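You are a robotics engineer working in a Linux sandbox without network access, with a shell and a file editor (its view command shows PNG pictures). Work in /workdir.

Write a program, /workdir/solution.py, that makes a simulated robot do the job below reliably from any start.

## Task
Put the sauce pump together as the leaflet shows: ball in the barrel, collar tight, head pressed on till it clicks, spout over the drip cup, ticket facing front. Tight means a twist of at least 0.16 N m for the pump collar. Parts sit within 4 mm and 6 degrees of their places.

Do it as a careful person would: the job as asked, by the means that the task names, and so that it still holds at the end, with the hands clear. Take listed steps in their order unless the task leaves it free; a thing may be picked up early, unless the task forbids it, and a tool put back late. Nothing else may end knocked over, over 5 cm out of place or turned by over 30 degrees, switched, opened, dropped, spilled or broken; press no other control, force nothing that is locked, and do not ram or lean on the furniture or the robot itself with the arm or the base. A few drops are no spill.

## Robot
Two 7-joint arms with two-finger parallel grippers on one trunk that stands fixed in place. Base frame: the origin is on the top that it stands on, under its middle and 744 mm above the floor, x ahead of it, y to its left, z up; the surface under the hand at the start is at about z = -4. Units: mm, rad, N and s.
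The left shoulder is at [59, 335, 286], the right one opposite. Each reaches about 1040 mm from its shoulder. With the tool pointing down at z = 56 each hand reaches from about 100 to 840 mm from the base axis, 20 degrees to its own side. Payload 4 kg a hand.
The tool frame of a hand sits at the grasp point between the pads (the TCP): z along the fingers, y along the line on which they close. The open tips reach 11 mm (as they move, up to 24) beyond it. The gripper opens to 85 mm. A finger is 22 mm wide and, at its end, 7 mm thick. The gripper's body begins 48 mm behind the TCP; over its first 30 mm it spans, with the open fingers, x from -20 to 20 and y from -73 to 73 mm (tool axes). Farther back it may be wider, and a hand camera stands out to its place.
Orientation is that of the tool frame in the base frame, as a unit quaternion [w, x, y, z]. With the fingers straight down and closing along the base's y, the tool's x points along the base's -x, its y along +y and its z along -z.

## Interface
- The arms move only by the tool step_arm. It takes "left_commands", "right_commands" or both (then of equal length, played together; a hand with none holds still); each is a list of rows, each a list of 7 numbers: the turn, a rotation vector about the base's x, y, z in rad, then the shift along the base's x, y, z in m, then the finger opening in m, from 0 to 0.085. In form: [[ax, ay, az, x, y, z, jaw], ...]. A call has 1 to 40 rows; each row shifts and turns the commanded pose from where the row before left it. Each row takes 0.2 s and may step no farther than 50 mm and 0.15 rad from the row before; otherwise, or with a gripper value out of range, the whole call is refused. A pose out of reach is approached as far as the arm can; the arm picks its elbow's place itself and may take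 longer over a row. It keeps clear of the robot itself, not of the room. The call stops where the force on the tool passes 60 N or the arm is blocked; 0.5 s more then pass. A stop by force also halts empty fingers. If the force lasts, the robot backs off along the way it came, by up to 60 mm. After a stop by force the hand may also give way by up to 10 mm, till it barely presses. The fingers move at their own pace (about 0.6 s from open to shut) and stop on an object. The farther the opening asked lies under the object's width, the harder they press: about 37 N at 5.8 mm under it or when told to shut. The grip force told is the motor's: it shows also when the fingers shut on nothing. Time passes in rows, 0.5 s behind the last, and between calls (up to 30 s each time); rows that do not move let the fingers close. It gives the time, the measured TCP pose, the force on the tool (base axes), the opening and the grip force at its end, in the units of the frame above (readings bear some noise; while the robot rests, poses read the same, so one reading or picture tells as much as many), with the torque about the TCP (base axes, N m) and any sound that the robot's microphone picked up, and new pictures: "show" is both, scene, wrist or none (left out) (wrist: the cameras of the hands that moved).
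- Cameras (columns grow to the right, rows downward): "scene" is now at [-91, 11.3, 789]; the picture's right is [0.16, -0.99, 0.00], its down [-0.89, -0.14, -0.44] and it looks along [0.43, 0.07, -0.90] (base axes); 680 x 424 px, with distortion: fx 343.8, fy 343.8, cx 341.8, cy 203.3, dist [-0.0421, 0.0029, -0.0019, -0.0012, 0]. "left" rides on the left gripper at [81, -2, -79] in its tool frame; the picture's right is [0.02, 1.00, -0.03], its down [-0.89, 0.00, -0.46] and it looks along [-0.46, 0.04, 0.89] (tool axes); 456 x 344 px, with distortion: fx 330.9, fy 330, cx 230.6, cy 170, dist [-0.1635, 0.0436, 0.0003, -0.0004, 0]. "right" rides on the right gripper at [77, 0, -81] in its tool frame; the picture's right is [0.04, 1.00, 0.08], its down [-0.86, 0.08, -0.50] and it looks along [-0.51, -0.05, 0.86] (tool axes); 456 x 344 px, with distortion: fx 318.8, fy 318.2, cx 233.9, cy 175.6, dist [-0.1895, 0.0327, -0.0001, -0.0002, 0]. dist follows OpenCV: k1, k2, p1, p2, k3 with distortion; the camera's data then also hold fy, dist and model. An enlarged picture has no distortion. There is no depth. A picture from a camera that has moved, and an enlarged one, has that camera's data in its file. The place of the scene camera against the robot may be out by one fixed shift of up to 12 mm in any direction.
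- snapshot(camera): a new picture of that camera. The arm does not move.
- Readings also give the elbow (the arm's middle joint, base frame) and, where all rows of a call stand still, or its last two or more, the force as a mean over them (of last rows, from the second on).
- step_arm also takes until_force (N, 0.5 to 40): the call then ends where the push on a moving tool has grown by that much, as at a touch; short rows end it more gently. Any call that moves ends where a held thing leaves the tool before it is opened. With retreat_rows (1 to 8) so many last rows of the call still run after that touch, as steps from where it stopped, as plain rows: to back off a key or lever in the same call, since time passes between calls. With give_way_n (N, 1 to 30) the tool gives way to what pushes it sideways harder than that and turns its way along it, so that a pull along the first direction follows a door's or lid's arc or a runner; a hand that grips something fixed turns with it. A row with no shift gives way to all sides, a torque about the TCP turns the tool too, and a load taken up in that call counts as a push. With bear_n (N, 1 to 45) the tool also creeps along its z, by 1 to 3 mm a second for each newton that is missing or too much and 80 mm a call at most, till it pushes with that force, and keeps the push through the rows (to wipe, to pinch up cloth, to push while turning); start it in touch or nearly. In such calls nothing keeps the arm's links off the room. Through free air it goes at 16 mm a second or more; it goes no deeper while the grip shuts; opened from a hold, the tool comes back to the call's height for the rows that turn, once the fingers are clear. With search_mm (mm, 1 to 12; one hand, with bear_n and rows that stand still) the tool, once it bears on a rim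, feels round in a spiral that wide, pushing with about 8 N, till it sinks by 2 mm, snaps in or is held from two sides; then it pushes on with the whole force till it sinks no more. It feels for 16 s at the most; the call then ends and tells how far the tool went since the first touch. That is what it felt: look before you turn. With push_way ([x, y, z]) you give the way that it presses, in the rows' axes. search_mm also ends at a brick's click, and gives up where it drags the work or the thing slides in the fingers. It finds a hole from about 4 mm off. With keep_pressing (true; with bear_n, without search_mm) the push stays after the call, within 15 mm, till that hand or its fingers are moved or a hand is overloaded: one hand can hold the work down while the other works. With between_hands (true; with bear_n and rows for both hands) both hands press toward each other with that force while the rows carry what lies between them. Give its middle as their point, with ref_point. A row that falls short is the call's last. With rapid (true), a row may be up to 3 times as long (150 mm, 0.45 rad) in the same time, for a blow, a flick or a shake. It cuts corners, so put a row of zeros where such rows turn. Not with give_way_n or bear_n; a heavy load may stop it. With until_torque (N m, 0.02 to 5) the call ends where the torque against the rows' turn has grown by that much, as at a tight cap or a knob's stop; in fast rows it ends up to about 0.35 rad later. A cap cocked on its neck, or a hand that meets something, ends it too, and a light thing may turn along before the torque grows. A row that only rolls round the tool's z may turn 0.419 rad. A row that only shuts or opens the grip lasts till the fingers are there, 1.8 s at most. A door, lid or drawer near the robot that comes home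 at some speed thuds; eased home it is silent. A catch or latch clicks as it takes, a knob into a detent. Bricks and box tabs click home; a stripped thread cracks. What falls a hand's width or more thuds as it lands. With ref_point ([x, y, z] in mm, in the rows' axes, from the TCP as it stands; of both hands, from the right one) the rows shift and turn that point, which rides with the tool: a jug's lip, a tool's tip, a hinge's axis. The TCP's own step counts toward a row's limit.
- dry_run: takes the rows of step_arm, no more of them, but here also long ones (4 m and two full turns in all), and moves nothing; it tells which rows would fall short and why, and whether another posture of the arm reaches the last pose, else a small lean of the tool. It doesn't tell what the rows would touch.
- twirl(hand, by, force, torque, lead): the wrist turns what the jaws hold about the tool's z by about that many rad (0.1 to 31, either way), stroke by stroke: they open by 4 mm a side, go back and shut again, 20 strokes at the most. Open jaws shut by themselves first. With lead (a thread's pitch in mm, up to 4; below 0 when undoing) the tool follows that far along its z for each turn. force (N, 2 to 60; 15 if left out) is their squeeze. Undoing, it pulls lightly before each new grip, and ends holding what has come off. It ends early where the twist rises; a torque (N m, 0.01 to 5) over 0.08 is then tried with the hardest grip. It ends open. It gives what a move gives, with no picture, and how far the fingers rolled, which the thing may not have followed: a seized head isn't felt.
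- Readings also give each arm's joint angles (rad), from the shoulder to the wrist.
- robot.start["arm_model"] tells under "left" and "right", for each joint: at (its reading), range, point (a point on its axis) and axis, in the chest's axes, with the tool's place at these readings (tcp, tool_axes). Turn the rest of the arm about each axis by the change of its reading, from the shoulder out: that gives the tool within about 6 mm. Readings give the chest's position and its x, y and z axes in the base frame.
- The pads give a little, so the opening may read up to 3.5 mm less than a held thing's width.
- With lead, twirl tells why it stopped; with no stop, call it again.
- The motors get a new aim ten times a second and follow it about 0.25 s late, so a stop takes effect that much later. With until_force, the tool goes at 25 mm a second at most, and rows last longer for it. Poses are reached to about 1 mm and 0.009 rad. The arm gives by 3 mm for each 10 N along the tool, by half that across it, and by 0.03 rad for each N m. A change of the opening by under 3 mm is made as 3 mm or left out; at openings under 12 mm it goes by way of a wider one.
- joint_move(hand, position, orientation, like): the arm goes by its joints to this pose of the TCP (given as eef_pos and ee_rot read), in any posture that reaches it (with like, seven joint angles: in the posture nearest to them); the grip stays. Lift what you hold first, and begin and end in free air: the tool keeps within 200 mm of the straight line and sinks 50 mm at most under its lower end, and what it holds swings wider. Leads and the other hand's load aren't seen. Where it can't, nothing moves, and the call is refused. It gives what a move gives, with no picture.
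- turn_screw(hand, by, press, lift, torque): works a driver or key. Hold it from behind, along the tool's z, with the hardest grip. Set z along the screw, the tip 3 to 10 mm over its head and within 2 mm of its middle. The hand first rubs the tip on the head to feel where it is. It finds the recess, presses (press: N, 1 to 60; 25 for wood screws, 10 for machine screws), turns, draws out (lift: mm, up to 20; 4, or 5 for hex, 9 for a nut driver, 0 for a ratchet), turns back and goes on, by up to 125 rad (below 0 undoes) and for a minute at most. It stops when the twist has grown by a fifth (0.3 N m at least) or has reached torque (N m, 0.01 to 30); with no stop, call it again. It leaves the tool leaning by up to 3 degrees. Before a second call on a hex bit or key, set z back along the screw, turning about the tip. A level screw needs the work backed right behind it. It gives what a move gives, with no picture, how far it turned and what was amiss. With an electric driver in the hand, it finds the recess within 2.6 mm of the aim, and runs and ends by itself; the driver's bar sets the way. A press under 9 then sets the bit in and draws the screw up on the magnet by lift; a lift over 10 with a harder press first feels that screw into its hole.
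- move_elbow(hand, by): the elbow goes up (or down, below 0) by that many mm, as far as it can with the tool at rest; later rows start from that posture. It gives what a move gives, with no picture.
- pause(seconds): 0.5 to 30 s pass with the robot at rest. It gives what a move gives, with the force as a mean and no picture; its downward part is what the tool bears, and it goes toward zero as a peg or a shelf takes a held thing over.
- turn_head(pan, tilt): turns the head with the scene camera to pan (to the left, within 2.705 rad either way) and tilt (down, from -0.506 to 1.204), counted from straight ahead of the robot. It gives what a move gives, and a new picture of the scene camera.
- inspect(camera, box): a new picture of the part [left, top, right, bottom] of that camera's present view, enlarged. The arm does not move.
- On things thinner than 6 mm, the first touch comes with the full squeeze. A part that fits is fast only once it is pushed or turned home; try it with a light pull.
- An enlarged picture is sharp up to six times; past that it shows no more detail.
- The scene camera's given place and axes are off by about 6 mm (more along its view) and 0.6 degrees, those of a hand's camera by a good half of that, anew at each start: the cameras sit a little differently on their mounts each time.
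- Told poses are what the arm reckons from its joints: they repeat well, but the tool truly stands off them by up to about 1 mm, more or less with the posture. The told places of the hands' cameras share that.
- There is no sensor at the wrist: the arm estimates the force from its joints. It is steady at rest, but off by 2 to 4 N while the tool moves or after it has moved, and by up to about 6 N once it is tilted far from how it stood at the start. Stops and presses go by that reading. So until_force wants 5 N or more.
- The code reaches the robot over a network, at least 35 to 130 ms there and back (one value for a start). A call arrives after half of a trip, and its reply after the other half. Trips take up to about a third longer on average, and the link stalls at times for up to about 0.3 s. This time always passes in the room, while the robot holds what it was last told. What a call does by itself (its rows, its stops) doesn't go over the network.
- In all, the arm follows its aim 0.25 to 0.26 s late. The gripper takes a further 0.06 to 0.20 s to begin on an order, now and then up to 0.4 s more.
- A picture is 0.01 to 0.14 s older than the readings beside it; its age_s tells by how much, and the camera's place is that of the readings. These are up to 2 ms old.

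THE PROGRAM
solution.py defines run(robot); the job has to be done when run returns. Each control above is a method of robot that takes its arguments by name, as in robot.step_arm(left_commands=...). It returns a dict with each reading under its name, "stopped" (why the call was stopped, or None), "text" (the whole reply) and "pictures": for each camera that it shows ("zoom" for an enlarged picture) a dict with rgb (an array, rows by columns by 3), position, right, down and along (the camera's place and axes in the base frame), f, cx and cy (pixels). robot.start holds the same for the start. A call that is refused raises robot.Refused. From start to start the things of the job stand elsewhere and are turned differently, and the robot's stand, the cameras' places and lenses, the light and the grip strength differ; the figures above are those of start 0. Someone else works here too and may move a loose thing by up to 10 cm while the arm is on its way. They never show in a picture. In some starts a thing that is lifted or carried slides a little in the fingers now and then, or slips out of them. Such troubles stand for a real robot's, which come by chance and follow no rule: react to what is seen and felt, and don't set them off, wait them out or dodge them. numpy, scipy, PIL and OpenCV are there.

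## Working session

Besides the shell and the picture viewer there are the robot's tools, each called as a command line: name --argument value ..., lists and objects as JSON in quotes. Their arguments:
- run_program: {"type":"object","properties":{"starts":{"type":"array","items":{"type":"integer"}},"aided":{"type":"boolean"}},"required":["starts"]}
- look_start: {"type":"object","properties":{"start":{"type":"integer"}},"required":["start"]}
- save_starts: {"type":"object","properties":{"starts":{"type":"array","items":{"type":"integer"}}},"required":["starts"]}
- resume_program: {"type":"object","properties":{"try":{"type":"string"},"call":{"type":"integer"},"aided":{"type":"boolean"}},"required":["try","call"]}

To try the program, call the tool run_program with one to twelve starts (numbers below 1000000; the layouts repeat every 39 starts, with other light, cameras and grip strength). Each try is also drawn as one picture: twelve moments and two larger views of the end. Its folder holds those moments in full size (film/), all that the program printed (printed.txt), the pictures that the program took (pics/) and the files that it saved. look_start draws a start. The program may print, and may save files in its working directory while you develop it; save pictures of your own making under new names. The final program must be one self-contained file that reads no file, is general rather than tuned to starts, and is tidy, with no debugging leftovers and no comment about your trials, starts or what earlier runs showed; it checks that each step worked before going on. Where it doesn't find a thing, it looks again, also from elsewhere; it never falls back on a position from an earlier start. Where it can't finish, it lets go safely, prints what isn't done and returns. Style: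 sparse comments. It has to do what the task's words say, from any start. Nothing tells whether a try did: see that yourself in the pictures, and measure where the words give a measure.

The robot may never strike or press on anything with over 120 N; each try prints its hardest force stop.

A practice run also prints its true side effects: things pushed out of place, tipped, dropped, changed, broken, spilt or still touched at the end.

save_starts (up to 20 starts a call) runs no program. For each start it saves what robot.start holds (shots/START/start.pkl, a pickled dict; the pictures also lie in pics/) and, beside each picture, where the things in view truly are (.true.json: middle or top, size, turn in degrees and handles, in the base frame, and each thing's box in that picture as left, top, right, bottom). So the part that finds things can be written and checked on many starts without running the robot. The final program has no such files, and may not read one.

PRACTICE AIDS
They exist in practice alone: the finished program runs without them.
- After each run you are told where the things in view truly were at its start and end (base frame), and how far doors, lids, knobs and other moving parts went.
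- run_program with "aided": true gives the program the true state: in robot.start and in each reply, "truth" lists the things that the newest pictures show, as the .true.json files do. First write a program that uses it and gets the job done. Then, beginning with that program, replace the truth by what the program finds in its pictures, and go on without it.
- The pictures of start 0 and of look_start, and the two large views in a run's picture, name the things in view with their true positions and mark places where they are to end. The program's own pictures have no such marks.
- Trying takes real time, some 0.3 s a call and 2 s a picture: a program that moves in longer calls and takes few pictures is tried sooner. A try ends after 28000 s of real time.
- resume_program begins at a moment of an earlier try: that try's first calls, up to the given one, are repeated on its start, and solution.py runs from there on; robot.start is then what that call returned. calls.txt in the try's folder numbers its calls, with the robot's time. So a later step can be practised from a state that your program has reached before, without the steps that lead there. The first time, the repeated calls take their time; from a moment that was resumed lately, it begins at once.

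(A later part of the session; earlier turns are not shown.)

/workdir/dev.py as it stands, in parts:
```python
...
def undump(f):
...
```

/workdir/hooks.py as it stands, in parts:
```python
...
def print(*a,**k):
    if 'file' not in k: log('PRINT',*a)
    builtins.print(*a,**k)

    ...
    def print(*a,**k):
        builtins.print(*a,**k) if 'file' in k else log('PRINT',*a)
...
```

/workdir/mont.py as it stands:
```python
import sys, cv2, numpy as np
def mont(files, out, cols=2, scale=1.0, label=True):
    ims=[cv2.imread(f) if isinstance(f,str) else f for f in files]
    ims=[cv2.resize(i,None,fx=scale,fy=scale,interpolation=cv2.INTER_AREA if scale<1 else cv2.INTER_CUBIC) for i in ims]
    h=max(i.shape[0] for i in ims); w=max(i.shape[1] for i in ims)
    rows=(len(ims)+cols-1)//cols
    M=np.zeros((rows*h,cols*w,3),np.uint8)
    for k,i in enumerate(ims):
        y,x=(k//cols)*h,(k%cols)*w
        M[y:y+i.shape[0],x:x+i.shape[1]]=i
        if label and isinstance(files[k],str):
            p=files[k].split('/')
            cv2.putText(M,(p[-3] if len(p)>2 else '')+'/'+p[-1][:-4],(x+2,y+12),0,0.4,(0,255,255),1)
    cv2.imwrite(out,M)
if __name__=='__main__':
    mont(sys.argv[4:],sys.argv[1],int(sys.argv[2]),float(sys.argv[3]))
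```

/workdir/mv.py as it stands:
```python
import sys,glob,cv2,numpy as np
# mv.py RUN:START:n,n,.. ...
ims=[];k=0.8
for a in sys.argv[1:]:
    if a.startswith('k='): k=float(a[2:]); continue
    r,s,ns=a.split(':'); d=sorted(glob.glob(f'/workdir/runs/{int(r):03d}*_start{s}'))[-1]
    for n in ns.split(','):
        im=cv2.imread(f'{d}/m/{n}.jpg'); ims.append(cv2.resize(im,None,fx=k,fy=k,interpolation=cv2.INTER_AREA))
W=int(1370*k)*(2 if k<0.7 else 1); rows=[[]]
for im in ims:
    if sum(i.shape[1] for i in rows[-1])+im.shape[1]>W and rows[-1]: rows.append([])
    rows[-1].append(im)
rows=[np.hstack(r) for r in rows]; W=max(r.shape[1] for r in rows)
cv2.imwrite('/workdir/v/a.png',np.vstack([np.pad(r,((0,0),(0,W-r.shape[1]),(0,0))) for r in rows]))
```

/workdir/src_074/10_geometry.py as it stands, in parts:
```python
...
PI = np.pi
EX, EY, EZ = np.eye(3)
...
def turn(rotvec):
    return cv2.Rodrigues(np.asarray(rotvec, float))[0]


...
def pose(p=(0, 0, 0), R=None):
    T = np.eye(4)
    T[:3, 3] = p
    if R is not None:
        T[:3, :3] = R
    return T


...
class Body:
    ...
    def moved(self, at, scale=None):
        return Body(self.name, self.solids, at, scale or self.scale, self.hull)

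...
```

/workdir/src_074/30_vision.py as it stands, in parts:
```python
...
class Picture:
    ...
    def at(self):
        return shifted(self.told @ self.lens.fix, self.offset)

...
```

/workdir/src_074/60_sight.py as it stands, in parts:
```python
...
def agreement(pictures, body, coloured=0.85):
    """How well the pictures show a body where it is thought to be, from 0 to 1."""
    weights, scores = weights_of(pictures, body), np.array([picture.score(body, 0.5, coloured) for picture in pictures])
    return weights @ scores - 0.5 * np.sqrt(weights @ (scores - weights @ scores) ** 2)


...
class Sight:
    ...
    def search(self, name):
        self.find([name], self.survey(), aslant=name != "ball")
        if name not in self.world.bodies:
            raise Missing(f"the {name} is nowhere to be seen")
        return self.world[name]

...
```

```bash
cd /workdir && cat src/20_models.py src/70_plan.py
```

```text
# ---------------------------------------------------------------- models, at nominal size

def both(half):
    return -half, half


def on(x, y, z=0.0):
    return pose((x, y, z))


def rod(start, end, radius):
    way = end - start
    return Round("robot", (-radius, norm(way) + radius), radius, at=pose(start, turn(swing(EZ, way))))


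SHAPES = {
    "stand": [Block("steel", (-127, 62.8), (-136.3, 63.5), (0, 5)),
              Block("steel", both(58.25), both(58.25), (5, 80), wall=5.5, rims=(1,)),
              Round("steel", (5, 10), 25.5, 23, on(-95, 0)),
              Block("black", both(7.4), both(32.7), (5, 18.5), wall=(4.6, 5), at=on(-48.6, -100)),
              Block("black", both(2.8), both(27.7), (5, 6.8), at=on(-48.6, -100), rims=())],
    "pot": [Block("black", both(49.9), both(49.9), (3, 100.6), wall=3, corner=6, rims=(1,)),
            Block("black", both(49.9), both(49.9), (0, 3), corner=6, rims=(0,))],
    "lid": [Block("white", both(46), both(46), (0, 5.7), wall=3, rims=()),
            Block("white", both(54), both(54), (5.7, 8.8), bore=15.6),
            Round("white", (8.8, 27.8), 19.1, 15.6, rims=(1,))],
    "barrel": [Round("white", (0, 48), 5.8, rims=(0,)),
               Round("white", (48, 55.8), (5.8, 15), rims=()),
               Round("white", (55.8, 113.6), 15, 11.9, rims=(0,), mouth=False),
               Round("white", (113.6, 116.5), 18.8, 11.9, mouth=False),
               Round("white", (116.5, 128.9), 15, 11.9, rims=(1,))],
    "ball": [Sphere("chrome", 6.65, on(0, 0, 6.65))],
    "spring": [Coil("wire", 10.4, 0.6, (0, 1, 7, 8), (0.8, 2.95, 31.8, 33.9))],
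    "plunger": [Round("blue", (0, 12.6), 11.3),
                Round("mirror", (12.6, 56.6), 5.75),
                Round("mirror", (56.6, 65.4), 4.25, rims=(1,)),
                Round("chrome", (65.4, 66.7), (4.25, 3.15), rims=(1,), sides=False)],
    "collar": [Round("black", (0, 26), 25.2, 20, rims=(0,)),
               Round("black", (25, 26), 20, rims=(), sides=False),
               Round("black", (26, 30.3), 25.2, 6.7, rims=(1,))],
    "head": [Round("red", (0, 9.75), 10.9, rims=(0,)),
             Round("red", (9.75, 23.6), 16.25),
             Round("red", (23.6, 26), (15, 10), rims=(), sides=False),
             Round("red", (16, 95), 4.2, at=pose((0, 0, 17.1), turn(EY * -1.591)), rims=()),
             Sphere("red", 4.2, on(-94.3, 0, 15.2)),
             Round("red", (1, 15), 4.2, at=on(-94.3, 0), rims=())],
    "cup": [Round("white", (0, 3), (21.05, 21.45), rims=(0,)),
            Round("white", (3, 9.5), (21.45, 22.3), (18.7, 19.5), rims=()),
            Round("white", (9.5, 24.6), (22.3, 26.05), (19.5, 23.3), rims=(1,))],
    "ticket": [Block("yellow", both(1.8), both(26.1), (0, 44.2))],
    "rest": [Block("green", (2.7, 19.1), both(33.6), (0, 14.7)),
             Block("green", (-19.1, -2.7), both(33.6), (0, 14.7)),
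             Block("green", both(2.7), both(33.6), (0, 5), rims=())],
    "board": [Block("green", both(67), both(67), (0, 5)),
              Round("green", (5, 43.8), 10.3, 6.3, on(38.7, 33.8), rims=(1,)),
              Round("green", (5, 13), 16.1, 12.2, on(38.7, -33.8), rims=(1,)),
              Round("green", (5, 13), 15.7, 11.8, on(-38.7, 33.8), rims=(1,)),
              Round("green", (5, 7.3), 9.2, 5.5, on(-38.7, -33.8), rims=(1,), sides=False)],
}

# How a thing is found: a paint that shows in a spot of some radius round an anchor point, the search span and
# step, its turn symmetry (0 is round) and the turns from upright into the other ways that it can lie.
Looks = namedtuple("Looks", "paint anchor radius span step symmetry lying")
LOOKS = {
    "stand": Looks("steel", (-25, -25, 30), 70, 50, 3.5, 1, []),
    "board": Looks("green", (0, 0, 5), 50, 25, 2.5, 1, []),
    "rest": Looks("green", (0, 0, 10), 20, 16, 1.7, 2, []),
    "pot": Looks("black", (0, 0, 50), 45, 25, 2.5, 4, [EY * PI / 2]),
    "lid": Looks("white", (0, 0, 10), 40, 30, 2.5, 4, [EY * PI]),
    "barrel": Looks("white", (0, 0, 90), 12, 24, 1.7, 0, [EY * 1.51]),
    "ball": Looks("chrome", (0, 0, 6.65), 4, 12, 0.9, 0, []),
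    "spring": Looks("wire", (0, 0, 17), 9, 14, 1.3, 0, [EY * PI / 2]),
    "plunger": Looks("blue", (0, 0, 7), 8, 14, 1.3, 0, [EY * 1.69]),
    "collar": Looks("black", (0, 0, 15), 20, 20, 1.7, 0, [EY * PI, EY * PI / 2]),
    "head": Looks("red", (0, 0, 17), 13, 10, 2.0, 1, [EX * PI, EX * PI / 2, EX * -PI / 2]),
    "cup": Looks("white", (0, 0, 12), 20, 24, 1.7, 0, [EY * PI, EY * 1.37]),
    "ticket": Looks("yellow", (0, 0, 25), 8, 18, 1.3, 2, [EY * PI / 2]),
}

MAST = Body("mast", [Round("robot", (0, 60), 62),
                     Round("robot", (60, 130), 30),
                     Block("robot", (-115, 60), both(26), (128, 152)),
                     rod(np.array([-22, 0, 160]), np.array([-150, 0, 620]), 22)])
ARM_BASE = [Block("robot", both(49), both(49), (-10, 6)), Round("robot", (6, 340), 49)]
ARM_SWEEP = [Round("robot", (200, 520), (65, 120))]
LEAFLET_FOOT = [Block("paper", (-52, 100), both(205), (0, 25))]
UPPER_ARM, FOREARM, WRIST_TO_TCP = 421.0, 314.0, 309.5
REACH, BEND = (256, 720), 1.97


def leaflet_shape(stretch):
    return [Block("paper", (0, 2), both(210), (0, 323 * stretch), at=pose((-70, 0, 2), turn(EY * 0.61)))]


def carton_shape(stretch):
    return [Block("brown", both(75), both(120), (0, 200 * stretch))]


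def fingertip(jaw):
    """How far the fingertips reach beyond the TCP at an opening."""
    return np.sqrt(57.3 ** 2 - (jaw / 2 - 5.6) ** 2) - 33.25


def pad_model(name, jaw, at):
    """The light strips on the finger pads' near sides, and the pads' far edges."""
    length, solids = fingertip(jaw) - np.array([37.44, 5]), []
    for side in (1, -1):
        solids += [Block("robot", (10.99, 11), side * (jaw / 2 + np.array([1.57, 6.61])), length, rims=(0,)),
                   Block("robot", (-11, -10.99), side * (jaw / 2 + np.array([0, 0.01])), length, rims=(0,))]
    return Body(name, solids, at)


@lru_cache
def hand_model(name, jaw):
    """The room taken by the gripper with its camera and wrist, in the tool frame."""
    tip, half, span = fingertip(jaw), jaw / 2, 62 + 12 * jaw / 85
    finger = [(11, 0, 6.6, tip - 37.5, tip),
              (7, 2, 13.5, tip - 40, tip - 6),
              (12, 2, 21, tip - 46, tip - 38.5),
              (12, 2, 28, -48, tip - 42.5),
              (12, 2, 32, -48, tip - 47.5),
              (19.5, 1, 14, -48, tip - 41),
              (14, 2, (31 + span - half) / 2, -48, tip - 51),
              (14, 2, span - half, -48, -42)]
    solids = [Block("robot", both(x), (side * (half + inner), side * (half + outer)), z)
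              for x, inner, outer, *z in finger for side in (1, -1)]
    solids += [Block("robot", both(20), both(span), (-95, -48)),
               Block("robot", both(33), both(43), (-98, -62)),
               Round("robot", (-135, -98), 39),
               Round("robot", (-360, -135), 47),
               Block("robot", (-56, -30), both(25), (-124, -82)),
               Block("robot", (30, 100), both(24), (-125, -76)),
               Block("robot", (37, 80), both(46), (-177, -135))]
    return Body(name, solids)


# ---------------------------------------------------------------- choosing a hand and a grip

# Where a part is held: the point between the pads, the closing direction, the width there,
# how far along the part the fingertips go, a cost for holds that are meant for tight places, and the range of the hand's lean.
PAD, LEAN = 11.0, 0.96
Hold = namedtuple("Hold", "point across width floor cost lean", defaults=[0.0, (0, LEAN)])
HOLDS = {
    "pot": [Hold((0, 48.4, 92), EY, 3, 80), Hold((0, -48.4, 92), EY, 3, 80, 1)],
    "lid": [Hold((0, 0, 20), level(k * PI / 8), 39.9, 11, 0.1 * k) for k in range(4)] + [Hold((0, 44.5, 1.5), EY, 3, 5)],
    "barrel": [Hold((0, 0, 124), EY, 30, 118), Hold((0, 0, 85), EY, 30, 60, 10)],
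    "ball": [Hold((0, 0, 6.65), EY, 13.3, 3)],
    "spring": [Hold((0, 0, 30), EY, 20.8, 22), Hold((0, 0, 20), EY, 20.8, 9, 10)],
    "plunger": [Hold((0, 0, 46), EY, 11.5, 32), Hold((0, 0, 53), EY, 11.5, 46, 4), Hold((0, 0, 28), EY, 11.5, 15, 10),
                Hold((0, 0, 63), EY, 8.5, 57.5, 10)],
    "collar": [Hold((0, 0, 24), EY, 50.4, 17), Hold((0, 0, 29), EY, 50.4, 27.1, 6), Hold((0, 0, 12), EY, 50.4, 3, 6)],
    "head": [Hold((0, 0, 17), EY, 32.5, 8), Hold((-94.3, 0, 5), EX, 8.4, 7.5), Hold((-35, 0, 16.4), EY, 8.4, 12, 20),
             Hold((-30, 0, 16.5), EZ, 8.4, -20, 60)],
    "cup": [Hold((0, 0, 22), EY, 51.5, 11), Hold((0, 0, 8), EY, 46, 14)],
    "ticket": [Hold((0, 0, 37), EX, 3.6, 28, 0, (0.21, LEAN)), Hold((0, 0, 22), EY, 52.2, 14, 10, (0, 0.21))],
}
SLENDER = "barrel", "ball", "spring", "plunger", "ticket"
TILTS = [sign * tilt for tilt in (0, 0.21, 0.42, 0.63, 0.8, LEAN) for sign in (1, -1)][1:]

Grip = namedtuple("Grip", "cost tool width jaw hold")
Plan = namedtuple("Plan", "cost arm grip pick")


def is_upright(body):
    return body.axis[2] > 0.9


def symmetry_of(name):
    return 1 if name == "ticket" else LOOKS[name].symmetry


def spins(at, symmetry):
    count = symmetry or 24
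    return [at @ upright(0, 2 * PI * k / count) for k in range(count)]


def nearest_spin(at, like, symmetry):
    """A pose turned about its own axis, within a symmetry, to come nearest to another."""
    R = at[:3, :3].T @ like[:3, :3]
    angle = np.arctan2(R[1, 0] - R[0, 1], R[0, 0] + R[1, 1])
    return at @ upright(0, angle - wrap(angle, 2 * PI / symmetry) if symmetry else angle)


def pad_spots(limits, width):
    """Good points between the pads to hold a part at, each with a cost.

    No pad's corner passes the limits, which are (way in the tool's axes, distance from the point).
    """
    x, depth = np.mgrid[-10:10.1:0.5, 0.5:14.1:0.25]
    fits = np.all([PAD * abs(way[0]) - x * way[0] + depth * way[2] < limit + 0.01 for way, limit in limits], 0)
    x, depth = x[:, 0], np.where(fits, depth, 0.01).max(1)
    risk = 1 / depth + 1 / (PAD - np.abs(x))
    best = risk.argmin()
    return [(np.array([x[k], 0, fingertip(width) - depth[k]]), 2 * risk[k] + abs(x[k] - x[best]))
            for k in best + np.array([0, -8, 8, -15, 15]) if 0 <= k < len(x) and risk[k] < min(risk[best] + 0.25, 2.5)]


def grips_on(body):
    """The ways to hold a body as it lies, with the tool's pose in the body's frame, plainest first."""
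    down, grips = -EZ if is_upright(body) else -body.at[2, :3], []
    for hold, side, tilt in itertools.product(HOLDS[body.name], (1, -1), TILTS):
        point, width, y = np.multiply(hold.point, body.scale), hold.width * body.scale, side * hold.across
        height = body.point(hold.point)[2] - body.foot
        to_floor = hold.floor * body.scale - point[2]
        limits = [(EZ * np.sign(to_floor), abs(to_floor)), (down, height - min(0.2 * height, 2))]
        if hold.lean[0] <= abs(tilt) <= hold.lean[1] and abs(down @ y) < 0.45 and (to_floor < 0 or down[2] > -0.5):
            y = unit(y - down * (down @ y)) if abs(down @ y) < 0.16 else y
            z = turn(y * tilt) @ unit(down - y * (down @ y))
            R = np.column_stack([np.cross(y, z), y, z])
            for (spot, risk), gap in itertools.product(pad_spots([(way @ R, limit) for way, limit in limits], width), (7, 3)):
                cost = hold.cost + risk + 10 * tilt ** 2 + 2 * abs(tilt) + 0.5 * (7 - gap)
                grips.append(Grip(cost, pose(point - R @ spot, R), width, max(width + 2 * gap, 12.5), hold))
    return sorted(grips, key=lambda grip: grip.cost)


def before_grip(body, plan):
    """The tool's pose just clear of a body: straight above, or on its own axis where a finger has to get into the pot."""
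    height = body.top + 20 - hand_model("hand", plan.grip.jaw).moved(plan.pick).foot
    return shifted(plan.pick, height * (plan.pick[:3, 2] / plan.pick[2, 2] if body.name == "pot" else EZ))


def righted(load):
    """The turn of a held body when the hand leans as far as it can toward setting it upright."""
    R = DOWN @ load.at[:3, :3]
    lean = swing(R[:, 2], EZ)
    return turn(unit(lean) * min(norm(lean), LEAN)) @ R


def plan_transfer(mover, body, seat):
    """The best way to take a body to a seat or, with no seat, to take it so that it can be set down better."""
    best = Plan(np.inf, None, None, None)
    symmetry = symmetry_of(body.name) if abs(body.axis[2]) > 0.9 else 1
    stances = spins(nearest_spin(body.at, mover.world["stand"].at, symmetry), symmetry)
    for grip, arm in itertools.product(grips_on(body), mover.rig.arms):
        cost = grip.cost + 6 * sum(hold is grip.hold for hold in mover.bad_holds)
        if not seat and body.name not in SLENDER:
            cost += 60 * max(norm(swing(-EZ, grip.tool[:3, 2])) - LEAN - 0.3, 0)
        if cost >= best.cost or hand_model("hand", grip.jaw).moved(body.at @ grip.tool).clearance(body.cloud, 2) < 0.5:
            continue
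        picking, _, pick = mover.best_pose([(arm, at @ grip.tool) for at in stances], grip.jaw, [body.name], best.cost - cost)
        placing, place = 0.0, pick
        if seat and pick is not None:
            options = seat.options(arm, grip.tool, grip.width)
            placing, _, place = mover.best_pose(options, grip.jaw, [body.name], best.cost - cost - picking)
        if place is not None:
            best = Plan(cost + picking + placing, arm, grip, pick)
    return best if best.arm else None
```

```bash
cd /workdir && cat ev.sh sm.sh f.sh; ./ev.sh 074 212 | tail -50; ls runs/074_start212 | tr '\n' ' '
```

```text
#!/bin/bash
for d in /workdir/runs/$1_start${2:-*}; do echo -n "${d##*start}: "; grep -E "DROP|FAIL|PRINT|left the tool" $d/o.txt | grep -v "on purpose" | sed -E 's/^\[([0-9]+)[^]]*\] /\1 /; s/DROP (\w+) \[.* ([0-9]+)\.[0-9]? *\]/DROP \1 z\2/; s/PRINT Trouble with the \w+: //; s/(FAIL \w+).*/\1/; s/ step_arm.*left the tool.*/SLIP/; s/the //g; s/there (was|is) //' | uniq -c -f1 | sed -E 's/^ *1 //; s/^ *([2-9]) /\1x /' | tr '\n' '|'; echo; done
#!/bin/bash
# one-line summaries of a run: last miss of each part, troubles
for d in /workdir/runs/$1_start*; do echo -n "${d##*start}: "; awk '/ miss /{m[$5]=$6"/"$7"/"$8; n[$5]++} /heard: snap/{s++} /rose to the torque/{t++} /left the tool/&&!/PRINT/{d++} /PRINT/{p++} END{split("pot lid barrel plunger collar head cup ticket",P," "); for(i=1;i<=8;i++) printf "%s%d %s ", substr(P[i],1,3), n[P[i]], m[P[i]]; printf "snap%d tight%d drops%d prints%d\n",s,t,d,p}' $d/o.txt; done
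#!/bin/bash
# f.sh RUN START from to [width]
awk -v a=$3 -v b=$4 '{n=substr($1,2)+0} n>=a&&n<=b' /workdir/runs/$1_start$2/o.txt | sed -E 's/^\[([0-9]+)[^]]*\]/\1/; s/ +/ /g; s/\[ /\[/g; s/heard: None//; s/step_arm //; s/until_force/uf/; s/PRINT Trouble with the /!/; s/stop: stopped in row [0-9]+ .[a-z]+ hand.: the force on the tool changed by as m?u?c?h?/TOUCH/' | cut -c1-${5:-150}
212: 135 DROP pot z221|302 DROP spring z194|324 DROP plunger z231|447 DROP collar z259|4x 762 collar does not go in.|916 FAIL collar|946 DROP cup z87|1018 DROP ticket z208|1266 no way to grip ticket.|1323  SLIP|1323 it slipped out of fingers.|1371  SLIP|1371 it slipped out of fingers.|
cal.pkl calls.txt film film.png m o.txt pics printed.txt solution.py state_1000.pkl state_1019.pkl state_114.pkl state_1266.pkl state_1324.pkl state_136.pkl state_1372.pkl state_1442.pkl state_187.pkl state_190.pkl state_222.pkl state_225.pkl state_252.pkl state_255.pkl state_280.pkl state_285.pkl state_303.pkl state_308.pkl state_325.pkl state_381.pkl state_429.pkl state_432.pkl state_448.pkl state_684.pkl state_763.pkl state_824.pkl state_880.pkl state_929.pkl state_947.pkl state_998.pkl state_ball.pkl state_barrel.pkl state_collar.pkl state_cup.pkl state_lid.pkl state_plunger.pkl state_pot.pkl state_spring.pkl state_ticket.pkl texts.txt 
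```

```bash
cd /workdir && ./f.sh 074 212 440 765 170 | head -70
```

```text
441 m45 collar 0.80 s0.72/0.72@0.3 l0.78/0.86@1.0 r0.84/0.85@1.0 at [192. -108.7 8.5] tilt 0.6 err [-0. 0.3 0.5]
443 left {'uf': 8.0} pos [191.7, -108.8, 32.2] F [0.4, 0.1, -0.7] open 64.1 stop: 
447 DROP collar [358.1 -2.2 259.2]
447 !collar: dropped on purpose.
451 m46 collar 0.09 s0.07/0.15@0.9 l0.22/0.26@0.8 r0.03/0.15@0.8 at [354.3 -0. 125.6] tilt 3.4 err [2.3 5. -38.4]
454 m47 collar 0.12 s0.16/0.27@0.9 l0.17/0.22@0.9 r0.05/0.12@0.9 at [352.6 -8.4 137.1] tilt 0.4 err [0.6 -3.4 -26.9]
474 m48 collar -0.01 s0.67/0.69@0.1 l-0.00/-0.02@0.8 r0.01/0.09@1.0 at [454.7 -13. 8.4] tilt 0.9 err [102.7 -8. -155.6]
477 m49 collar 0.04 s0.27/0.31@0.6 l0.00/0.07@0.6 r0.00/0.14@0.6 at [384. -11. 107.9] tilt 2.2 err [32. -6. -56.1]
480 m50 collar -0.02 s0.49/0.56@0.1 l0.00/0.03@0.9 r0.00/0.01@0.9 at [458.5 0.8 10.3] tilt 1.4 err [106.5 5.8 -153.7]
483 m51 collar -0.02 s0.29/0.34@0.3 l0.00/0.02@0.9 r0.00/0.00@0.9 at [458.4 -0.1 11.8] tilt 179.2 err [106.4 4.9 -152.2]
486 m52 collar -0.02 s0.25/0.35@0.3 l0.00/0.01@0.8 r-0.00/-0.00@1.0 at [461.2 -17.2 8.5] tilt 179.6 err [109.2 -12.2 -155.5]
489 m53 collar 0.04 s0.24/0.28@0.7 l0.00/0.08@0.5 r-0.00/-0.03@0.7 at [381.3 -10.3 116.1] tilt 91.3 err [29.3 -5.3 -47.9]
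492 m54 collar 0.01 s0.18/0.29@0.6 l0.00/0.02@0.9 r0.01/0.05@0.8 at [395.6 6.4 129.3] tilt 90.2 err [43.6 11.4 -34.7]
495 settle s2 29cpu 3
498 m55 collar 0.13 s0.17/0.28@1.0 l0.06/0.35@0.7 r0.11/0.19@0.8 at [370.5 5.6 141.2] tilt 133.3 err [18.5 10.6 -22.8]
501 settle s3 23cpu 3
504 m56 collar 0.08 s0.27/0.58@0.9 l0.01/0.20@0.9 r0.04/0.24@0.9 at [483.4 -4.5 27.9] tilt 52.3 err [131.4 0.5 -136.1]
514 m57 collar 0.05 s0.00/0.01@1.0 l0.21/0.58@0.9 r0.00/0.04@1.0 at [425.5 -9. 126.2] tilt 91.5 err [73.5 -4. -37.8]
517 m58 collar 0.04 s0.00/0.01@1.0 l0.19/0.59@0.9 r-0.00/-0.01@1.0 at [425.9 1.6 128.2] tilt 91.7 err [73.9 6.6 -35.8]
519 m59 collar 0.18 l0.21/0.45@0.6 r0.00/0.01@0.3 at [432.3 -14.6 17.8] tilt 87.8 err [80.3 -9.6 -146.2]
522 settle s4 26cpu 3
525 m60 collar 0.12 s0.08/0.20@0.7 l0.23/0.56@0.8 r0.00/0.03@0.6 at [425.9 -9.2 103.8] tilt 86.9 err [73.9 -4.2 -60.2]
527 settle s5 19cpu 2
529 m61 collar 0.23 l0.24/0.55@0.8 r0.00/0.02@0.3 at [432.2 -14.5 24.3] tilt 91.8 err [80.2 -9.5 -139.7]
538 m62 collar 0.12 l0.13/0.24@0.9 r-0.00/-0.04@0.4 at [99.7 377.3 18.3] tilt 91.9 err [-252.3 382.3 -145.7]
540 settle s6 11cpu 2
542 m63 collar 0.45 l0.47/0.57@0.8 r0.16/0.24@0.2 at [100.1 356.9 -5.7] tilt 66.0 err [-251.9 361.9 -169.7]
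554 m64 collar 0.05 s0.03/0.40@0.9 l0.00/0.07@0.9 r0.09/0.35@0.6 at [178.1 -200.4 11. ] tilt 177.8 err [-173.9 -195.4 -153. ]
557 settle s7 18cpu 3
560 m65 collar 0.17 s0.10/0.58@0.9 l0.15/0.52@1.0 r0.11/0.35@0.5 at [178.1 -195.4 2.6] tilt 178.8 err [-173.9 -190.4 -161.4]
564 JOINT left [0.892, 0.407, 1.424, 1.306, -0.408, 1.754, -0.093]
565 JOINT left [0.534, 0.232, 0.728, 1.29, -0.152, 1.676, -0.365]
566 JOINT left [0.016, 0.209, 0.023, 1.269, -0.002, 1.665, -0.522]
576 m66 collar 0.17 l0.19/0.29@0.9 r-0.00/-0.04@0.3 at [436.8 29.7 21.8] tilt 92.2 err [84.8 34.7 -142.2]
578 m67 collar 0.15 l0.17/0.28@0.9 r-0.00/-0.02@0.3 at [436.8 16.8 20.7] tilt 87.8 err [84.8 21.8 -143.3]
580 settle s8 15cpu 2
583 m68 collar 0.20 s-0.00/-0.02@0.6 l0.34/0.61@0.9 r-0.00/-0.01@0.2 at [438.5 53.9 41.7] tilt 92.5 err [86.5 58.9 -122.3]
595 m69 collar 0.07 s0.00/0.21@0.7 l0.02/0.15@0.9 r0.12/0.42@1.0 at [182.8 -199.7 10.8] tilt 3.1 err [-169.2 -194.7 -153.2]
598 m70 collar 0.14 s0.03/0.45@0.8 l0.15/0.51@1.0 r0.15/0.45@1.0 at [181.5 -199. 5.2] tilt 179.7 err [-170.5 -194. -158.8]
600 m71 collar 0.29 l-0.00/-0.07@0.2 r0.37/0.59@0.5 at [433.3 -40.1 18.9] tilt 93.5 err [81.3 -35.1 -145.1]
604 m72 collar 0.09 l-0.00/-0.05@0.2 r0.08/0.26@0.9 at [433.8 -39.1 18.7] tilt 92.4 err [81.8 -34.1 -145.3]
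606 settle s9 16cpu 2
608 m73 collar 0.22 l-0.01/-0.07@0.2 r0.18/0.61@0.9 at [433.4 -33.8 -4.1] tilt 92.4 err [81.4 -28.8 -168.1]
610 settle s10 12cpu 2
612 m74 collar 0.19 s0.10/0.61@0.9 l0.16/0.52@1.0 at [178.1 -195.2 2.8] tilt 178.6 err [-173.9 -190.2 -161.2]
622 settle s11 27cpu 3
625 m75 collar 0.18 s0.21/0.24@1.0 l0.16/0.24@0.8 r0.42/0.48@0.3 at [356. -8.8 151.9] tilt 122.5 err [4. -3.8 -12.1]
628 settle s12 18cpu 3
631 m76 collar 0.18 s0.11/0.62@0.9 l0.14/0.51@1.0 r0.13/0.33@0.6 at [178.4 -195.5 2.7] tilt 178.3 err [-173.6 -190.5 -161.3]
640 m77 collar 0.09 l0.03/0.12@0.6 r0.54/0.63@0.3 at [377. -25.3 134.7] tilt 93.3 err [25. -20.3 -29.3]
642 settle s13 19cpu 2
644 m78 collar 0.67 l0.80/0.84@0.9 r0.49/0.55@0.4 at [351.8 -4.6 164.2] tilt 136.1 err [-0.2 0.4 0.2]
646 JOINT right [-0.665, 0.346, -1.011, 1.246, 0.291, 1.702, -0.257]
647 JOINT right [-0.419, 0.257, -0.579, 1.253, 0.14, 1.676, -0.11]
648 JOINT right [-0.086, 0.215, -0.108, 1.265, 0.023, 1.665, 0.003]
654 m79 collar 0.52 s0.46/0.51@1.0 l0.73/0.76@0.9 r0.55/0.57@1.0 at [352.2 -5. 163.4] tilt 135.5 err [0.2 0. -0.6]
654 miss collar 4.9 13.9 135.5
657 plan collar 3.6r NONE
657 plan collar 0.1r left cost 25.1 grip 11.7 tilt 55 roll 0.9
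665 m80 collar 0.44 s0.47/0.50@1.0 l0.49/0.51@0.9 r0.40/0.41@1.0 at [352.1 -5.2 163.5] tilt 135.4 err [0.1 -0.2 -0.5]
667 left {'uf': 6.0} pos [368.5, 4.1, 168.1] F [-1.6, -2.2, -1.3] open 64.1 stop: 
668 left {'uf': 8.0} pos [368.7, 4.2, 157.4] F [-0.4, -2.2, -0.4] open 64.1 stop: 
670 plan collar 1.7r left cost 3.0 grip 1.5 tilt 19 roll 1.5
674 left {'uf': 6.0} pos [345.1, 169.0, 37.0] F [0.6, 0.4, 0.4] open 48.0 TOUCH 
678 m81 collar 0.15 s0.12/0.14@1.0 l0.20/0.21@1.0 at [345. 170.2 16.9] tilt 21.6 err [-0. 3.2 8.9]
684 m82 collar 0.38 s0.23/0.26@1.0 l0.60/0.66@1.0 at [345. 170.7 16.1] tilt 16.4 err [0. 3.7 8.1]
684 miss collar 169.5 -108.6 16.4
687 plan collar 0.4r left cost 2.9 grip 0.5 tilt 16 roll 0.2
692 m83 collar 0.15 s0.18/0.20@0.9 l0.14/0.16@1.0 at [344. 170.3 14.5] tilt 17.3 err [-1. 3.3 6.5]
698 m84 collar 0.58 s0.50/0.51@1.0 l0.81/0.82@0.8 at [344.9 168.6 14.1] tilt 5.2 err [-0.1 1.6 6.1]
```

```bash
cd /workdir && ./f.sh 074 212 698 830 150 | head -40; python3 mv.py k=0.8 074:212:82,84,86
```

```text
698 m84 collar 0.58 s0.50/0.51@1.0 l0.81/0.82@0.8 at [344.9 168.6 14.1] tilt 5.2 err [-0.1 1.6 6.1]
698 plan collar 0.3r left cost 2.9 grip 0.5 tilt 5 roll -0.2
703 m85 collar 0.63 s0.68/0.68@0.5 l0.63/0.63@1.0 at [345. 167.2 9. ] tilt 0.4 err [0. 0.2 1. ]
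703 plan collar 0.2r left cost 2.5 grip 0.5 tilt 0 roll -0.0
707 m86 collar 0.60 s0.55/0.55@0.6 l0.64/0.64@1.0 at [344.8 167.5 8.6] tilt 0.2 err [-0.2 0.5 0.6]
709 left {'uf': 8.0} pos [344.9, 168.1, 31.6] F [0.0, 0.2, 0.8] open 63.1 stop: 
716 m87 collar 0.38 s0.38/0.38@0.8 l0.40/0.41@1.0 r0.74/0.78@0.6 at [356.8 -2.6 203.1] tilt 0.2 err [-0.2 0.4 0.1]
719 m88 collar 0.40 s0.37/0.38@0.8 l0.43/0.45@1.0 r0.66/0.71@0.6 at [356.8 -2.6 203.1] tilt 0.1 err [-0.2 0.4 0.1]
719 slide [-0.5 -0.2 5.7] [0.1 -0.2 0. ]
723 m89 collar 0.38 s0.38/0.39@0.8 l0.40/0.41@1.0 r0.76/0.80@0.6 at [358.5 -2.5 209. ] tilt 0.2 err [0.5 0.5 1. ]
726 m90 collar 0.39 s0.38/0.39@0.8 l0.41/0.42@1.0 r0.67/0.74@0.6 at [358.3 -2.5 208.9] tilt 0.4 err [-0.7 0.5 -0.1]
726 slide [0.3 0.1 -0.2] [0. -0. -0.]
728 left {'uf': 6.0} pos [358.8, -2.9, 179.7] F [1.0, -0.3, 0.7] open 48.5 TOUCH 
733 m91 collar 0.36 s0.37/0.38@0.8 l0.37/0.38@1.0 r0.75/0.80@0.6 at [357.8 -2.8 209. ] tilt 0.4 err [-0.2 0.2 0. ]
736 m92 collar 0.39 s0.37/0.38@0.8 l0.40/0.42@1.0 r0.64/0.71@0.6 at [357.7 -2.7 208.9] tilt 0.4 err [-0.3 0.3 -0.1]
736 slide [-0.2 -0.1 0.3] [0.3 -0.1 0. ]
738 left {'uf': 6.0} pos [358.9, -3.4, 179.7] F [0.9, -0.4, 0.3] open 48.5 TOUCH 
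739 left {'bear_n': 10.0, 'search_mm': 3, 'push_way': [0, 0, -1]} pos [355.4, -2.4, 177.8] F [0.5, -2.6, 6.8] open 48.5 stop: 
740 left {'uf': 6.0} pos [354.8, -1.8, 177.7] F [0.1, 0.5, 0.2] open 48.5 TOUCH 
746 m93 collar 0.38 s0.36/0.37@0.8 l0.41/0.42@1.0 r0.76/0.82@0.6 at [358.6 -3.3 211.2] tilt 0.6 err [-0.4 -0.3 0.2]
749 m94 collar 0.38 s0.36/0.37@0.8 l0.40/0.41@1.0 r0.68/0.75@0.6 at [358.5 -3.3 211.2] tilt 0.6 err [-0.5 -0.3 0.2]
749 slide [-0. -0.5 -2.2] [0.5 -0.4 0. ]
753 m95 collar 0.36 s0.35/0.36@0.7 l0.39/0.40@1.0 r0.78/0.82@0.6 at [356.4 -3.2 209.7] tilt 0.4 err [0.4 -0.2 0.7]
756 m96 collar 0.35 s0.34/0.35@0.8 l0.37/0.38@1.0 r0.70/0.77@0.6 at [356.4 -3.2 209.6] tilt 0.4 err [0.4 -0.2 0.6]
756 slide [0.3 0.4 -0.4] [0. -0. 0.]
758 left {'uf': 6.0} pos [356.9, -2.7, 177.5] F [-0.3, -0.7, 0.2] open 48.5 TOUCH 
759 left {'bear_n': 14.0, 'search_mm': 3, 'push_way': [0, 0, -1]} pos [353.6, -3.2, 176.3] F [0.1, -1.5, 7.1] open 48.5 stop: 
760 left {'uf': 6.0} pos [352.8, -2.0, 176.3] F [1.4, -1.1, 0.9] open 48.5 TOUCH 
762 !collar: the collar does not go in.
767 m97 collar 0.37 s0.34/0.35@0.7 l0.41/0.42@1.0 r0.76/0.81@0.6 at [356.1 -2.9 210.2] tilt 0.6 err [0.1 0.1 0.2]
770 m98 collar 0.37 s0.34/0.35@0.8 l0.40/0.42@1.0 r0.67/0.75@0.6 at [356. -2.9 210.2] tilt 0.6 err [0. 0.1 0.2]
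770 slide [-0.2 -0.1 -1.4] [0.2 -0.5 0. ]
774 m99 collar 0.35 s0.33/0.34@0.7 l0.39/0.40@1.0 r0.77/0.82@0.6 at [354.9 -3.7 208.6] tilt 0.4 err [-0.1 0.3 0.6]
777 m100 collar 0.37 s0.34/0.35@0.8 l0.40/0.42@1.0 r0.73/0.78@0.6 at [354.8 -3.7 208.7] tilt 0.5 err [-0.2 0.3 0.7]
777 slide [-0.1 -0. 0.2] [0.1 -0.1 0. ]
779 left {'uf': 6.0} pos [354.0, -2.2, 176.3] F [-0.3, -0.6, 1.5] open 48.5 TOUCH 
784 m101 collar 0.36 s0.33/0.34@0.8 l0.41/0.42@1.0 r0.77/0.80@0.6 at [354.4 -3.2 209.6] tilt 0.2 err [0.4 -0.2 0.6]
787 m102 collar 0.37 s0.35/0.36@0.8 l0.39/0.41@1.0 r0.70/0.76@0.6 at [354.3 -3.1 209.5] tilt 0.1 err [0.3 -0.1 0.5]
787 slide [0.1 0.1 -0.1] [0.1 0.1 0. ]
789 left {'uf': 6.0} pos [353.9, -2.5, 176.3] F [-0.6, -1.1, 0.6] open 48.5 TOUCH 
```

View /workdir/v/a.png

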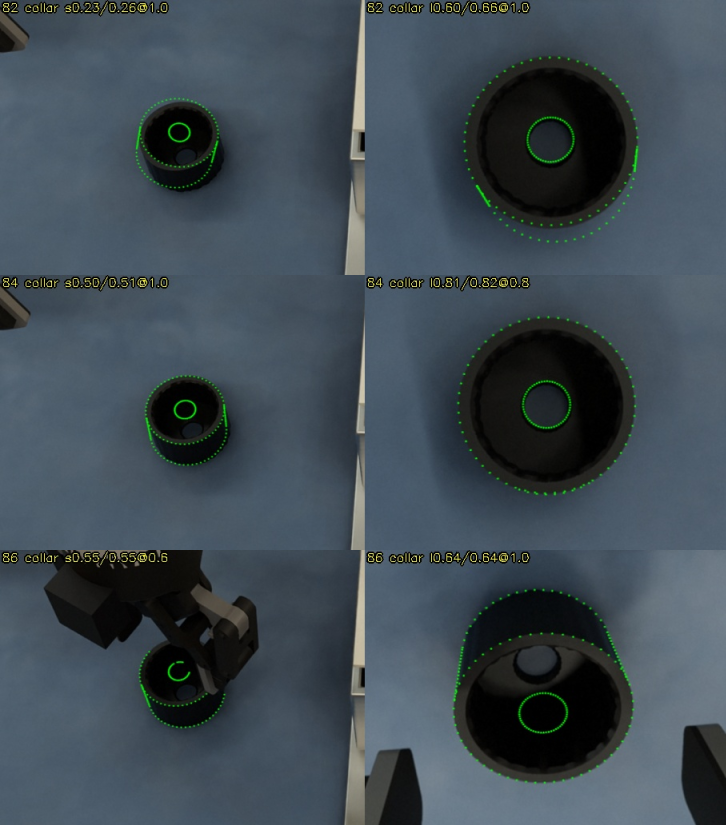

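```bash
cd /workdir && cat dev.py && cat > t45.py <<'EOF'
from dev import *
import glob,re,sys
from multiprocessing import Pool
jobs=[]
for d in sorted(glob.glob('runs/07[14]_start*')+glob.glob('runs/067_start*')):
    for l in open(d+'/o.txt'):
        m=re.search(r'\] m(\d+) collar ([-\d.]+) .*tilt ([\d.]+)',l)
        if m and float(m[2])>0.3: jobs.append((d,int(m[1]),float(m[3])))
def f(j):
    d,n,t=j
    try: P,B,R,L=undump(f'{d}/m/{n}.pkl')
    except Exception as e: return None
    b=B[0]; fl=b.moved(b.at@pose(EZ*b.height,turn(EX*PI)))
    return d[-12:],n,t,round(agreement(P,b),2),round(agreement(P,fl),2)
with Pool(8) as p: r=[x for x in p.map(f,jobs) if x]
print(len(r))
for x in r:
    if x[4]>x[3]-0.06: print(x)
EOF
python3 t45.py
```

```text
import sys; sys.path.insert(0,'/workdir')
import glob as _g
for _f in sorted(_g.glob('/workdir/src/[0-9]*.py')): exec(compile(open(_f).read(),_f,'exec'))
import pickle,time,json,os,glob
from mont import mont
np.set_printoptions(precision=2,suppress=True,linewidth=170)
def overlay(pic,bodies,text='',k=1,col=(0,255,0)):
    im=cv2.cvtColor(np.clip(pic.image,0,255).astype(np.uint8),cv2.COLOR_RGB2BGR)
    im=cv2.resize(im,None,fx=k,fy=k,interpolation=cv2.INTER_CUBIC if k>=1 else cv2.INTER_AREA)
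    for b in bodies:
        _,px,n=pic.outline(b)
        for p,q in zip((px+0.5)*k-0.5,n):
            t=np.array([q[1],-q[0]])*1.2
            cv2.line(im,tuple(np.round((p-t)*16).astype(int).tolist()),tuple(np.round((p+t)*16).astype(int).tolist()),col,1,cv2.LINE_8,4)
    cv2.putText(im,text,(2,12),0,0.45,(0,0,0),3);cv2.putText(im,text,(2,12),0,0.45,(0,255,255),1)
    return im
class _L: pass
def undump(f):
    P,B,R=pickle.load(open(f,'rb')); L={}; out=[]
    def mk(n,at,sc):
        if n in SHAPES: return Body(n,SHAPES[n],at,sc)
        if n.endswith('hand'): return hand_model(n,R[n.split()[0]+'_opening']).moved(at)
    for d in P:
        p=Picture.__new__(Picture); p.offset=np.zeros(3); p.slack=1.0; p.__dict__.update(d); p._fields={}; p._paints={}; p.image=cv2.imdecode(d['image'],1)
        l=L.setdefault(d['lens'][0],_L()); l.name,l.fix=d['lens']; l.casts=[]; p.lens=l
        p.screens=[b for b in (mk(*s) for s in d['screens']) if b]; p.robot=[b for b in p.screens if 'hand' in b.name]; out.append(p)
    return out,[mk(*b) for b in B],R,list(L.values())
167
('071_start172', 43, 0.5, np.float64(0.51), np.float64(0.46))
('074_start210', 92, 89.9, np.float64(0.44), np.float64(0.52))
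('074_start210', 93, 90.0, np.float64(0.44), np.float64(0.52))
('074_start210', 94, 90.0, np.float64(0.43), np.float64(0.52))
('074_start210', 95, 89.9, np.float64(0.43), np.float64(0.52))
('074_start210', 96, 89.9, np.float64(0.43), np.float64(0.52))
('074_start210', 97, 89.9, np.float64(0.43), np.float64(0.52))
('074_start212', 63, 66.0, np.float64(0.18), np.float64(0.18))
('074_start212', 78, 136.1, np.float64(0.68), np.float64(0.76))
('074_start212', 79, 135.5, np.float64(0.52), np.float64(0.72))
('074_start212', 80, 135.4, np.float64(0.39), np.float64(0.67))
('074_start212', 82, 16.4, np.float64(0.38), np.float64(0.39))
('074_start212', 84, 5.2, np.float64(0.58), np.float64(0.63))
('074_start212', 85, 0.4, np.float64(0.63), np.float64(0.73))
('074_start212', 86, 0.2, np.float64(0.6), np.float64(0.69))
('074_start212', 87, 0.2, np.float64(0.38), np.float64(0.45))
('074_start212', 88, 0.1, np.float64(0.4), np.float64(0.5))
('074_start212', 89, 0.2, np.float64(0.38), np.float64(0.47))
('074_start212', 90, 0.4, np.float64(0.39), np.float64(0.48))
('074_start212', 91, 0.4, np.float64(0.36), np.float64(0.46))
('074_start212', 92, 0.4, np.float64(0.38), np.float64(0.47))
('074_start212', 93, 0.6, np.float64(0.38), np.float64(0.46))
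('074_start212', 94, 0.6, np.float64(0.37), np.float64(0.47))
('074_start212', 95, 0.4, np.float64(0.36), np.float64(0.46))
('074_start212', 96, 0.4, np.float64(0.35), np.float64(0.44))
('074_start212', 97, 0.6, np.float64(0.37), np.float64(0.45))
('074_start212', 98, 0.6, np.float64(0.37), np.float64(0.47))
('074_start212', 99, 0.4, np.float64(0.35), np.float64(0.46))
('074_start212', 100, 0.5, np.float64(0.37), np.float64(0.47))
('074_start212', 101, 0.2, np.float64(0.36), np.float64(0.46))
('074_start212', 102, 0.1, np.float64(0.37), np.float64(0.48))
('074_start212', 103, 0.6, np.float64(0.33), np.float64(0.44))
('074_start212', 104, 0.6, np.float64(0.33), np.float64(0.44))
('074_start212', 105, 0.4, np.float64(0.34), np.float64(0.45))
('074_start212', 106, 0.4, np.float64(0.33), np.float64(0.43))
('074_start212', 107, 0.8, np.float64(0.41), np.float64(0.51))
('074_start212', 108, 4.5, np.float64(0.33), np.float64(0.46))
('074_start212', 109, 0.2, np.float64(0.59), np.float64(0.7))
('074_start212', 110, 0.4, np.float64(0.36), np.float64(0.46))
('074_start212', 111, 0.5, np.float64(0.37), np.float64(0.46))
('074_start212', 112, 0.5, np.float64(0.35), np.float64(0.44))
('074_start212', 113, 0.5, np.float64(0.34), np.float64(0.47))
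('074_start212', 114, 0.5, np.float64(0.35), np.float64(0.45))
('074_start212', 115, 0.5, np.float64(0.32), np.float64(0.46))
('074_start212', 116, 0.6, np.float64(0.36), np.float64(0.46))
('074_start212', 117, 0.6, np.float64(0.37), np.float64(0.47))
('074_start212', 118, 0.5, np.float64(0.33), np.float64(0.46))
('074_start212', 119, 0.5, np.float64(0.33), np.float64(0.49))
('074_start212', 120, 0.2, np.float64(0.34), np.float64(0.43))
('074_start212', 121, 0.2, np.float64(0.34), np.float64(0.46))
('074_start212', 122, 0.6, np.float64(0.35), np.float64(0.44))
('074_start212', 123, 0.7, np.float64(0.34), np.float64(0.45))
('074_start212', 124, 0.2, np.float64(0.39), np.float64(0.5))
('074_start212', 125, 0.8, np.float64(0.36), np.float64(0.45))
```

```bash
cd /workdir && ./f.sh 074 200 520 600 150 | head -40; ls runs/074_start200/pics | awk -F_ '$1>=540 && $1<=560'; grep -E "^55[0-9]|^54[0-9]" runs/074_start200/calls.txt | cut -c1-150
```

```text
521 right {'uf': 6.0} pos [372.7, 57.7, 166.7] F [0.6, -0.6, 2.8] open 13.3 stop: 
530 miss ball 0.0 0.0 0.0
530 STEP spring
530 miss spring 182.2 -88.0 0.1
536 plan spring 0.1r left cost 1.1 grip 0.4 tilt 0 roll -0.0
542 m63 spring 0.68 s0.72/0.72@1.0 l0.79/0.83@1.0 r0.60/0.66@1.0 at [485.9 -88.2 16.4] tilt 0.3 err [-0.1 0.8 1.4]
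544 left {'uf': 8.0} pos [486.8, -88.3, 45.4] F [0.1, 2.0, 0.4] open 34.6 stop: 
548 DROP spring [375. 56.7 199.9]
548 !spring: dropped on purpose.
554 miss spring 0.0 0.0 0.0
554 STEP plunger
554 miss plunger 144.3 -119.0 0.1
559 plan plunger 0.3r left cost 1.4 grip 0.3 tilt 0 roll 1.5
565 m64 plunger 0.56 s0.55/0.67@0.9 l0.58/0.79@1.0 r0.52/0.64@1.0 at [306.2 -70.6 36.7] tilt 0.2 err [-0.8 -0.6 0.7]
567 left {'uf': 8.0} pos [306.3, -71.0, 58.9] F [0.7, 1.5, 0.5] open 25.9 stop: 
575 m65 plunger 0.47 s0.55/0.62@0.4 l0.44/0.57@0.8 r0.41/0.54@0.8 at [375.8 53.2 195.4] tilt 2.1 err [-0.2 -1.8 1.4]
575 slide [1.9 -0.6 -4.1] [0.4 2. -0. ]
580 m66 plunger 0.45 s0.64/0.74@0.3 l0.46/0.60@0.7 r0.37/0.47@0.7 at [375.5 55. 195. ] tilt 4.4 err [-0.5 -2. 1. ]
583 m67 plunger 0.45 s0.66/0.74@0.3 l0.45/0.58@0.8 r0.37/0.48@0.7 at [375.2 55.3 194.7] tilt 4.6 err [-0.8 -2.7 0.7]
583 slide [1.4 -0.1 -8.1] [0. 4.7 -0. ]
587 m68 plunger 0.42 s0.41/0.54@0.1 l0.40/0.54@0.7 r0.36/0.44@0.5 at [375. 56.1 194.5] tilt 3.7 err [-0. -1.9 0.5]
590 m69 plunger 0.43 s0.43/0.57@0.1 l0.40/0.54@0.7 r0.36/0.44@0.5 at [374.8 55.8 194.9] tilt 3.1 err [-0.2 -2.2 0.9]
590 slide [-0.6 -0.1 -6.3] [0. 4. 0.]
595 m70 plunger 0.41 s0.39/0.51@0.1 l0.37/0.50@0.7 r0.37/0.44@0.4 at [376.5 51.9 194.8] tilt 2.6 err [0.5 -0.1 -0.2]
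598 m71 plunger 0.40 s0.42/0.56@0.1 l0.36/0.50@0.7 r0.36/0.44@0.5 at [376.5 51.6 195.1] tilt 1.9 err [0.5 -0.4 0.1]
598 slide [0.2 0. 0.2] [-0.1 2.1 0.1]
599 left {} pos [373.7, 47.5, 199.7] F [-0.3, 2.9, 1.7] open 11.2 stop: stopped in row 2 (left hand): the force on the tool passed its limit a 
599 !plunger: the left hand met something.
540_zoom.json
540_zoom.png
544_zoom.json
544_zoom.png
545_zoom.json
545_zoom.png
553_zoom.json
553_zoom.png
554_zoom.json
554_zoom.png
555_zoom.json
555_zoom.png
557_zoom.json
557_zoom.png
558_zoom.json
558_zoom.png
559_zoom.json
559_zoom.png
540 622.9 s inspect
541 623.0 s inspect
542 623.1 s inspect
543 624.5 s step_arm
544 626.5 s step_arm
545 628.5 s step_arm
546 629.9 s step_arm
547 630.1 s dry_run
548 633.1 s step_arm
549 634.4 s step_arm
550 634.5 s dry_run
551 636.0 s step_arm
552 637.6 s step_arm
553 641.2 s step_arm
554 641.3 s inspect
555 641.5 s inspect
556 641.6 s inspect
557 641.8 s inspect
558 641.9 s inspect
559 642.0 s inspect
```

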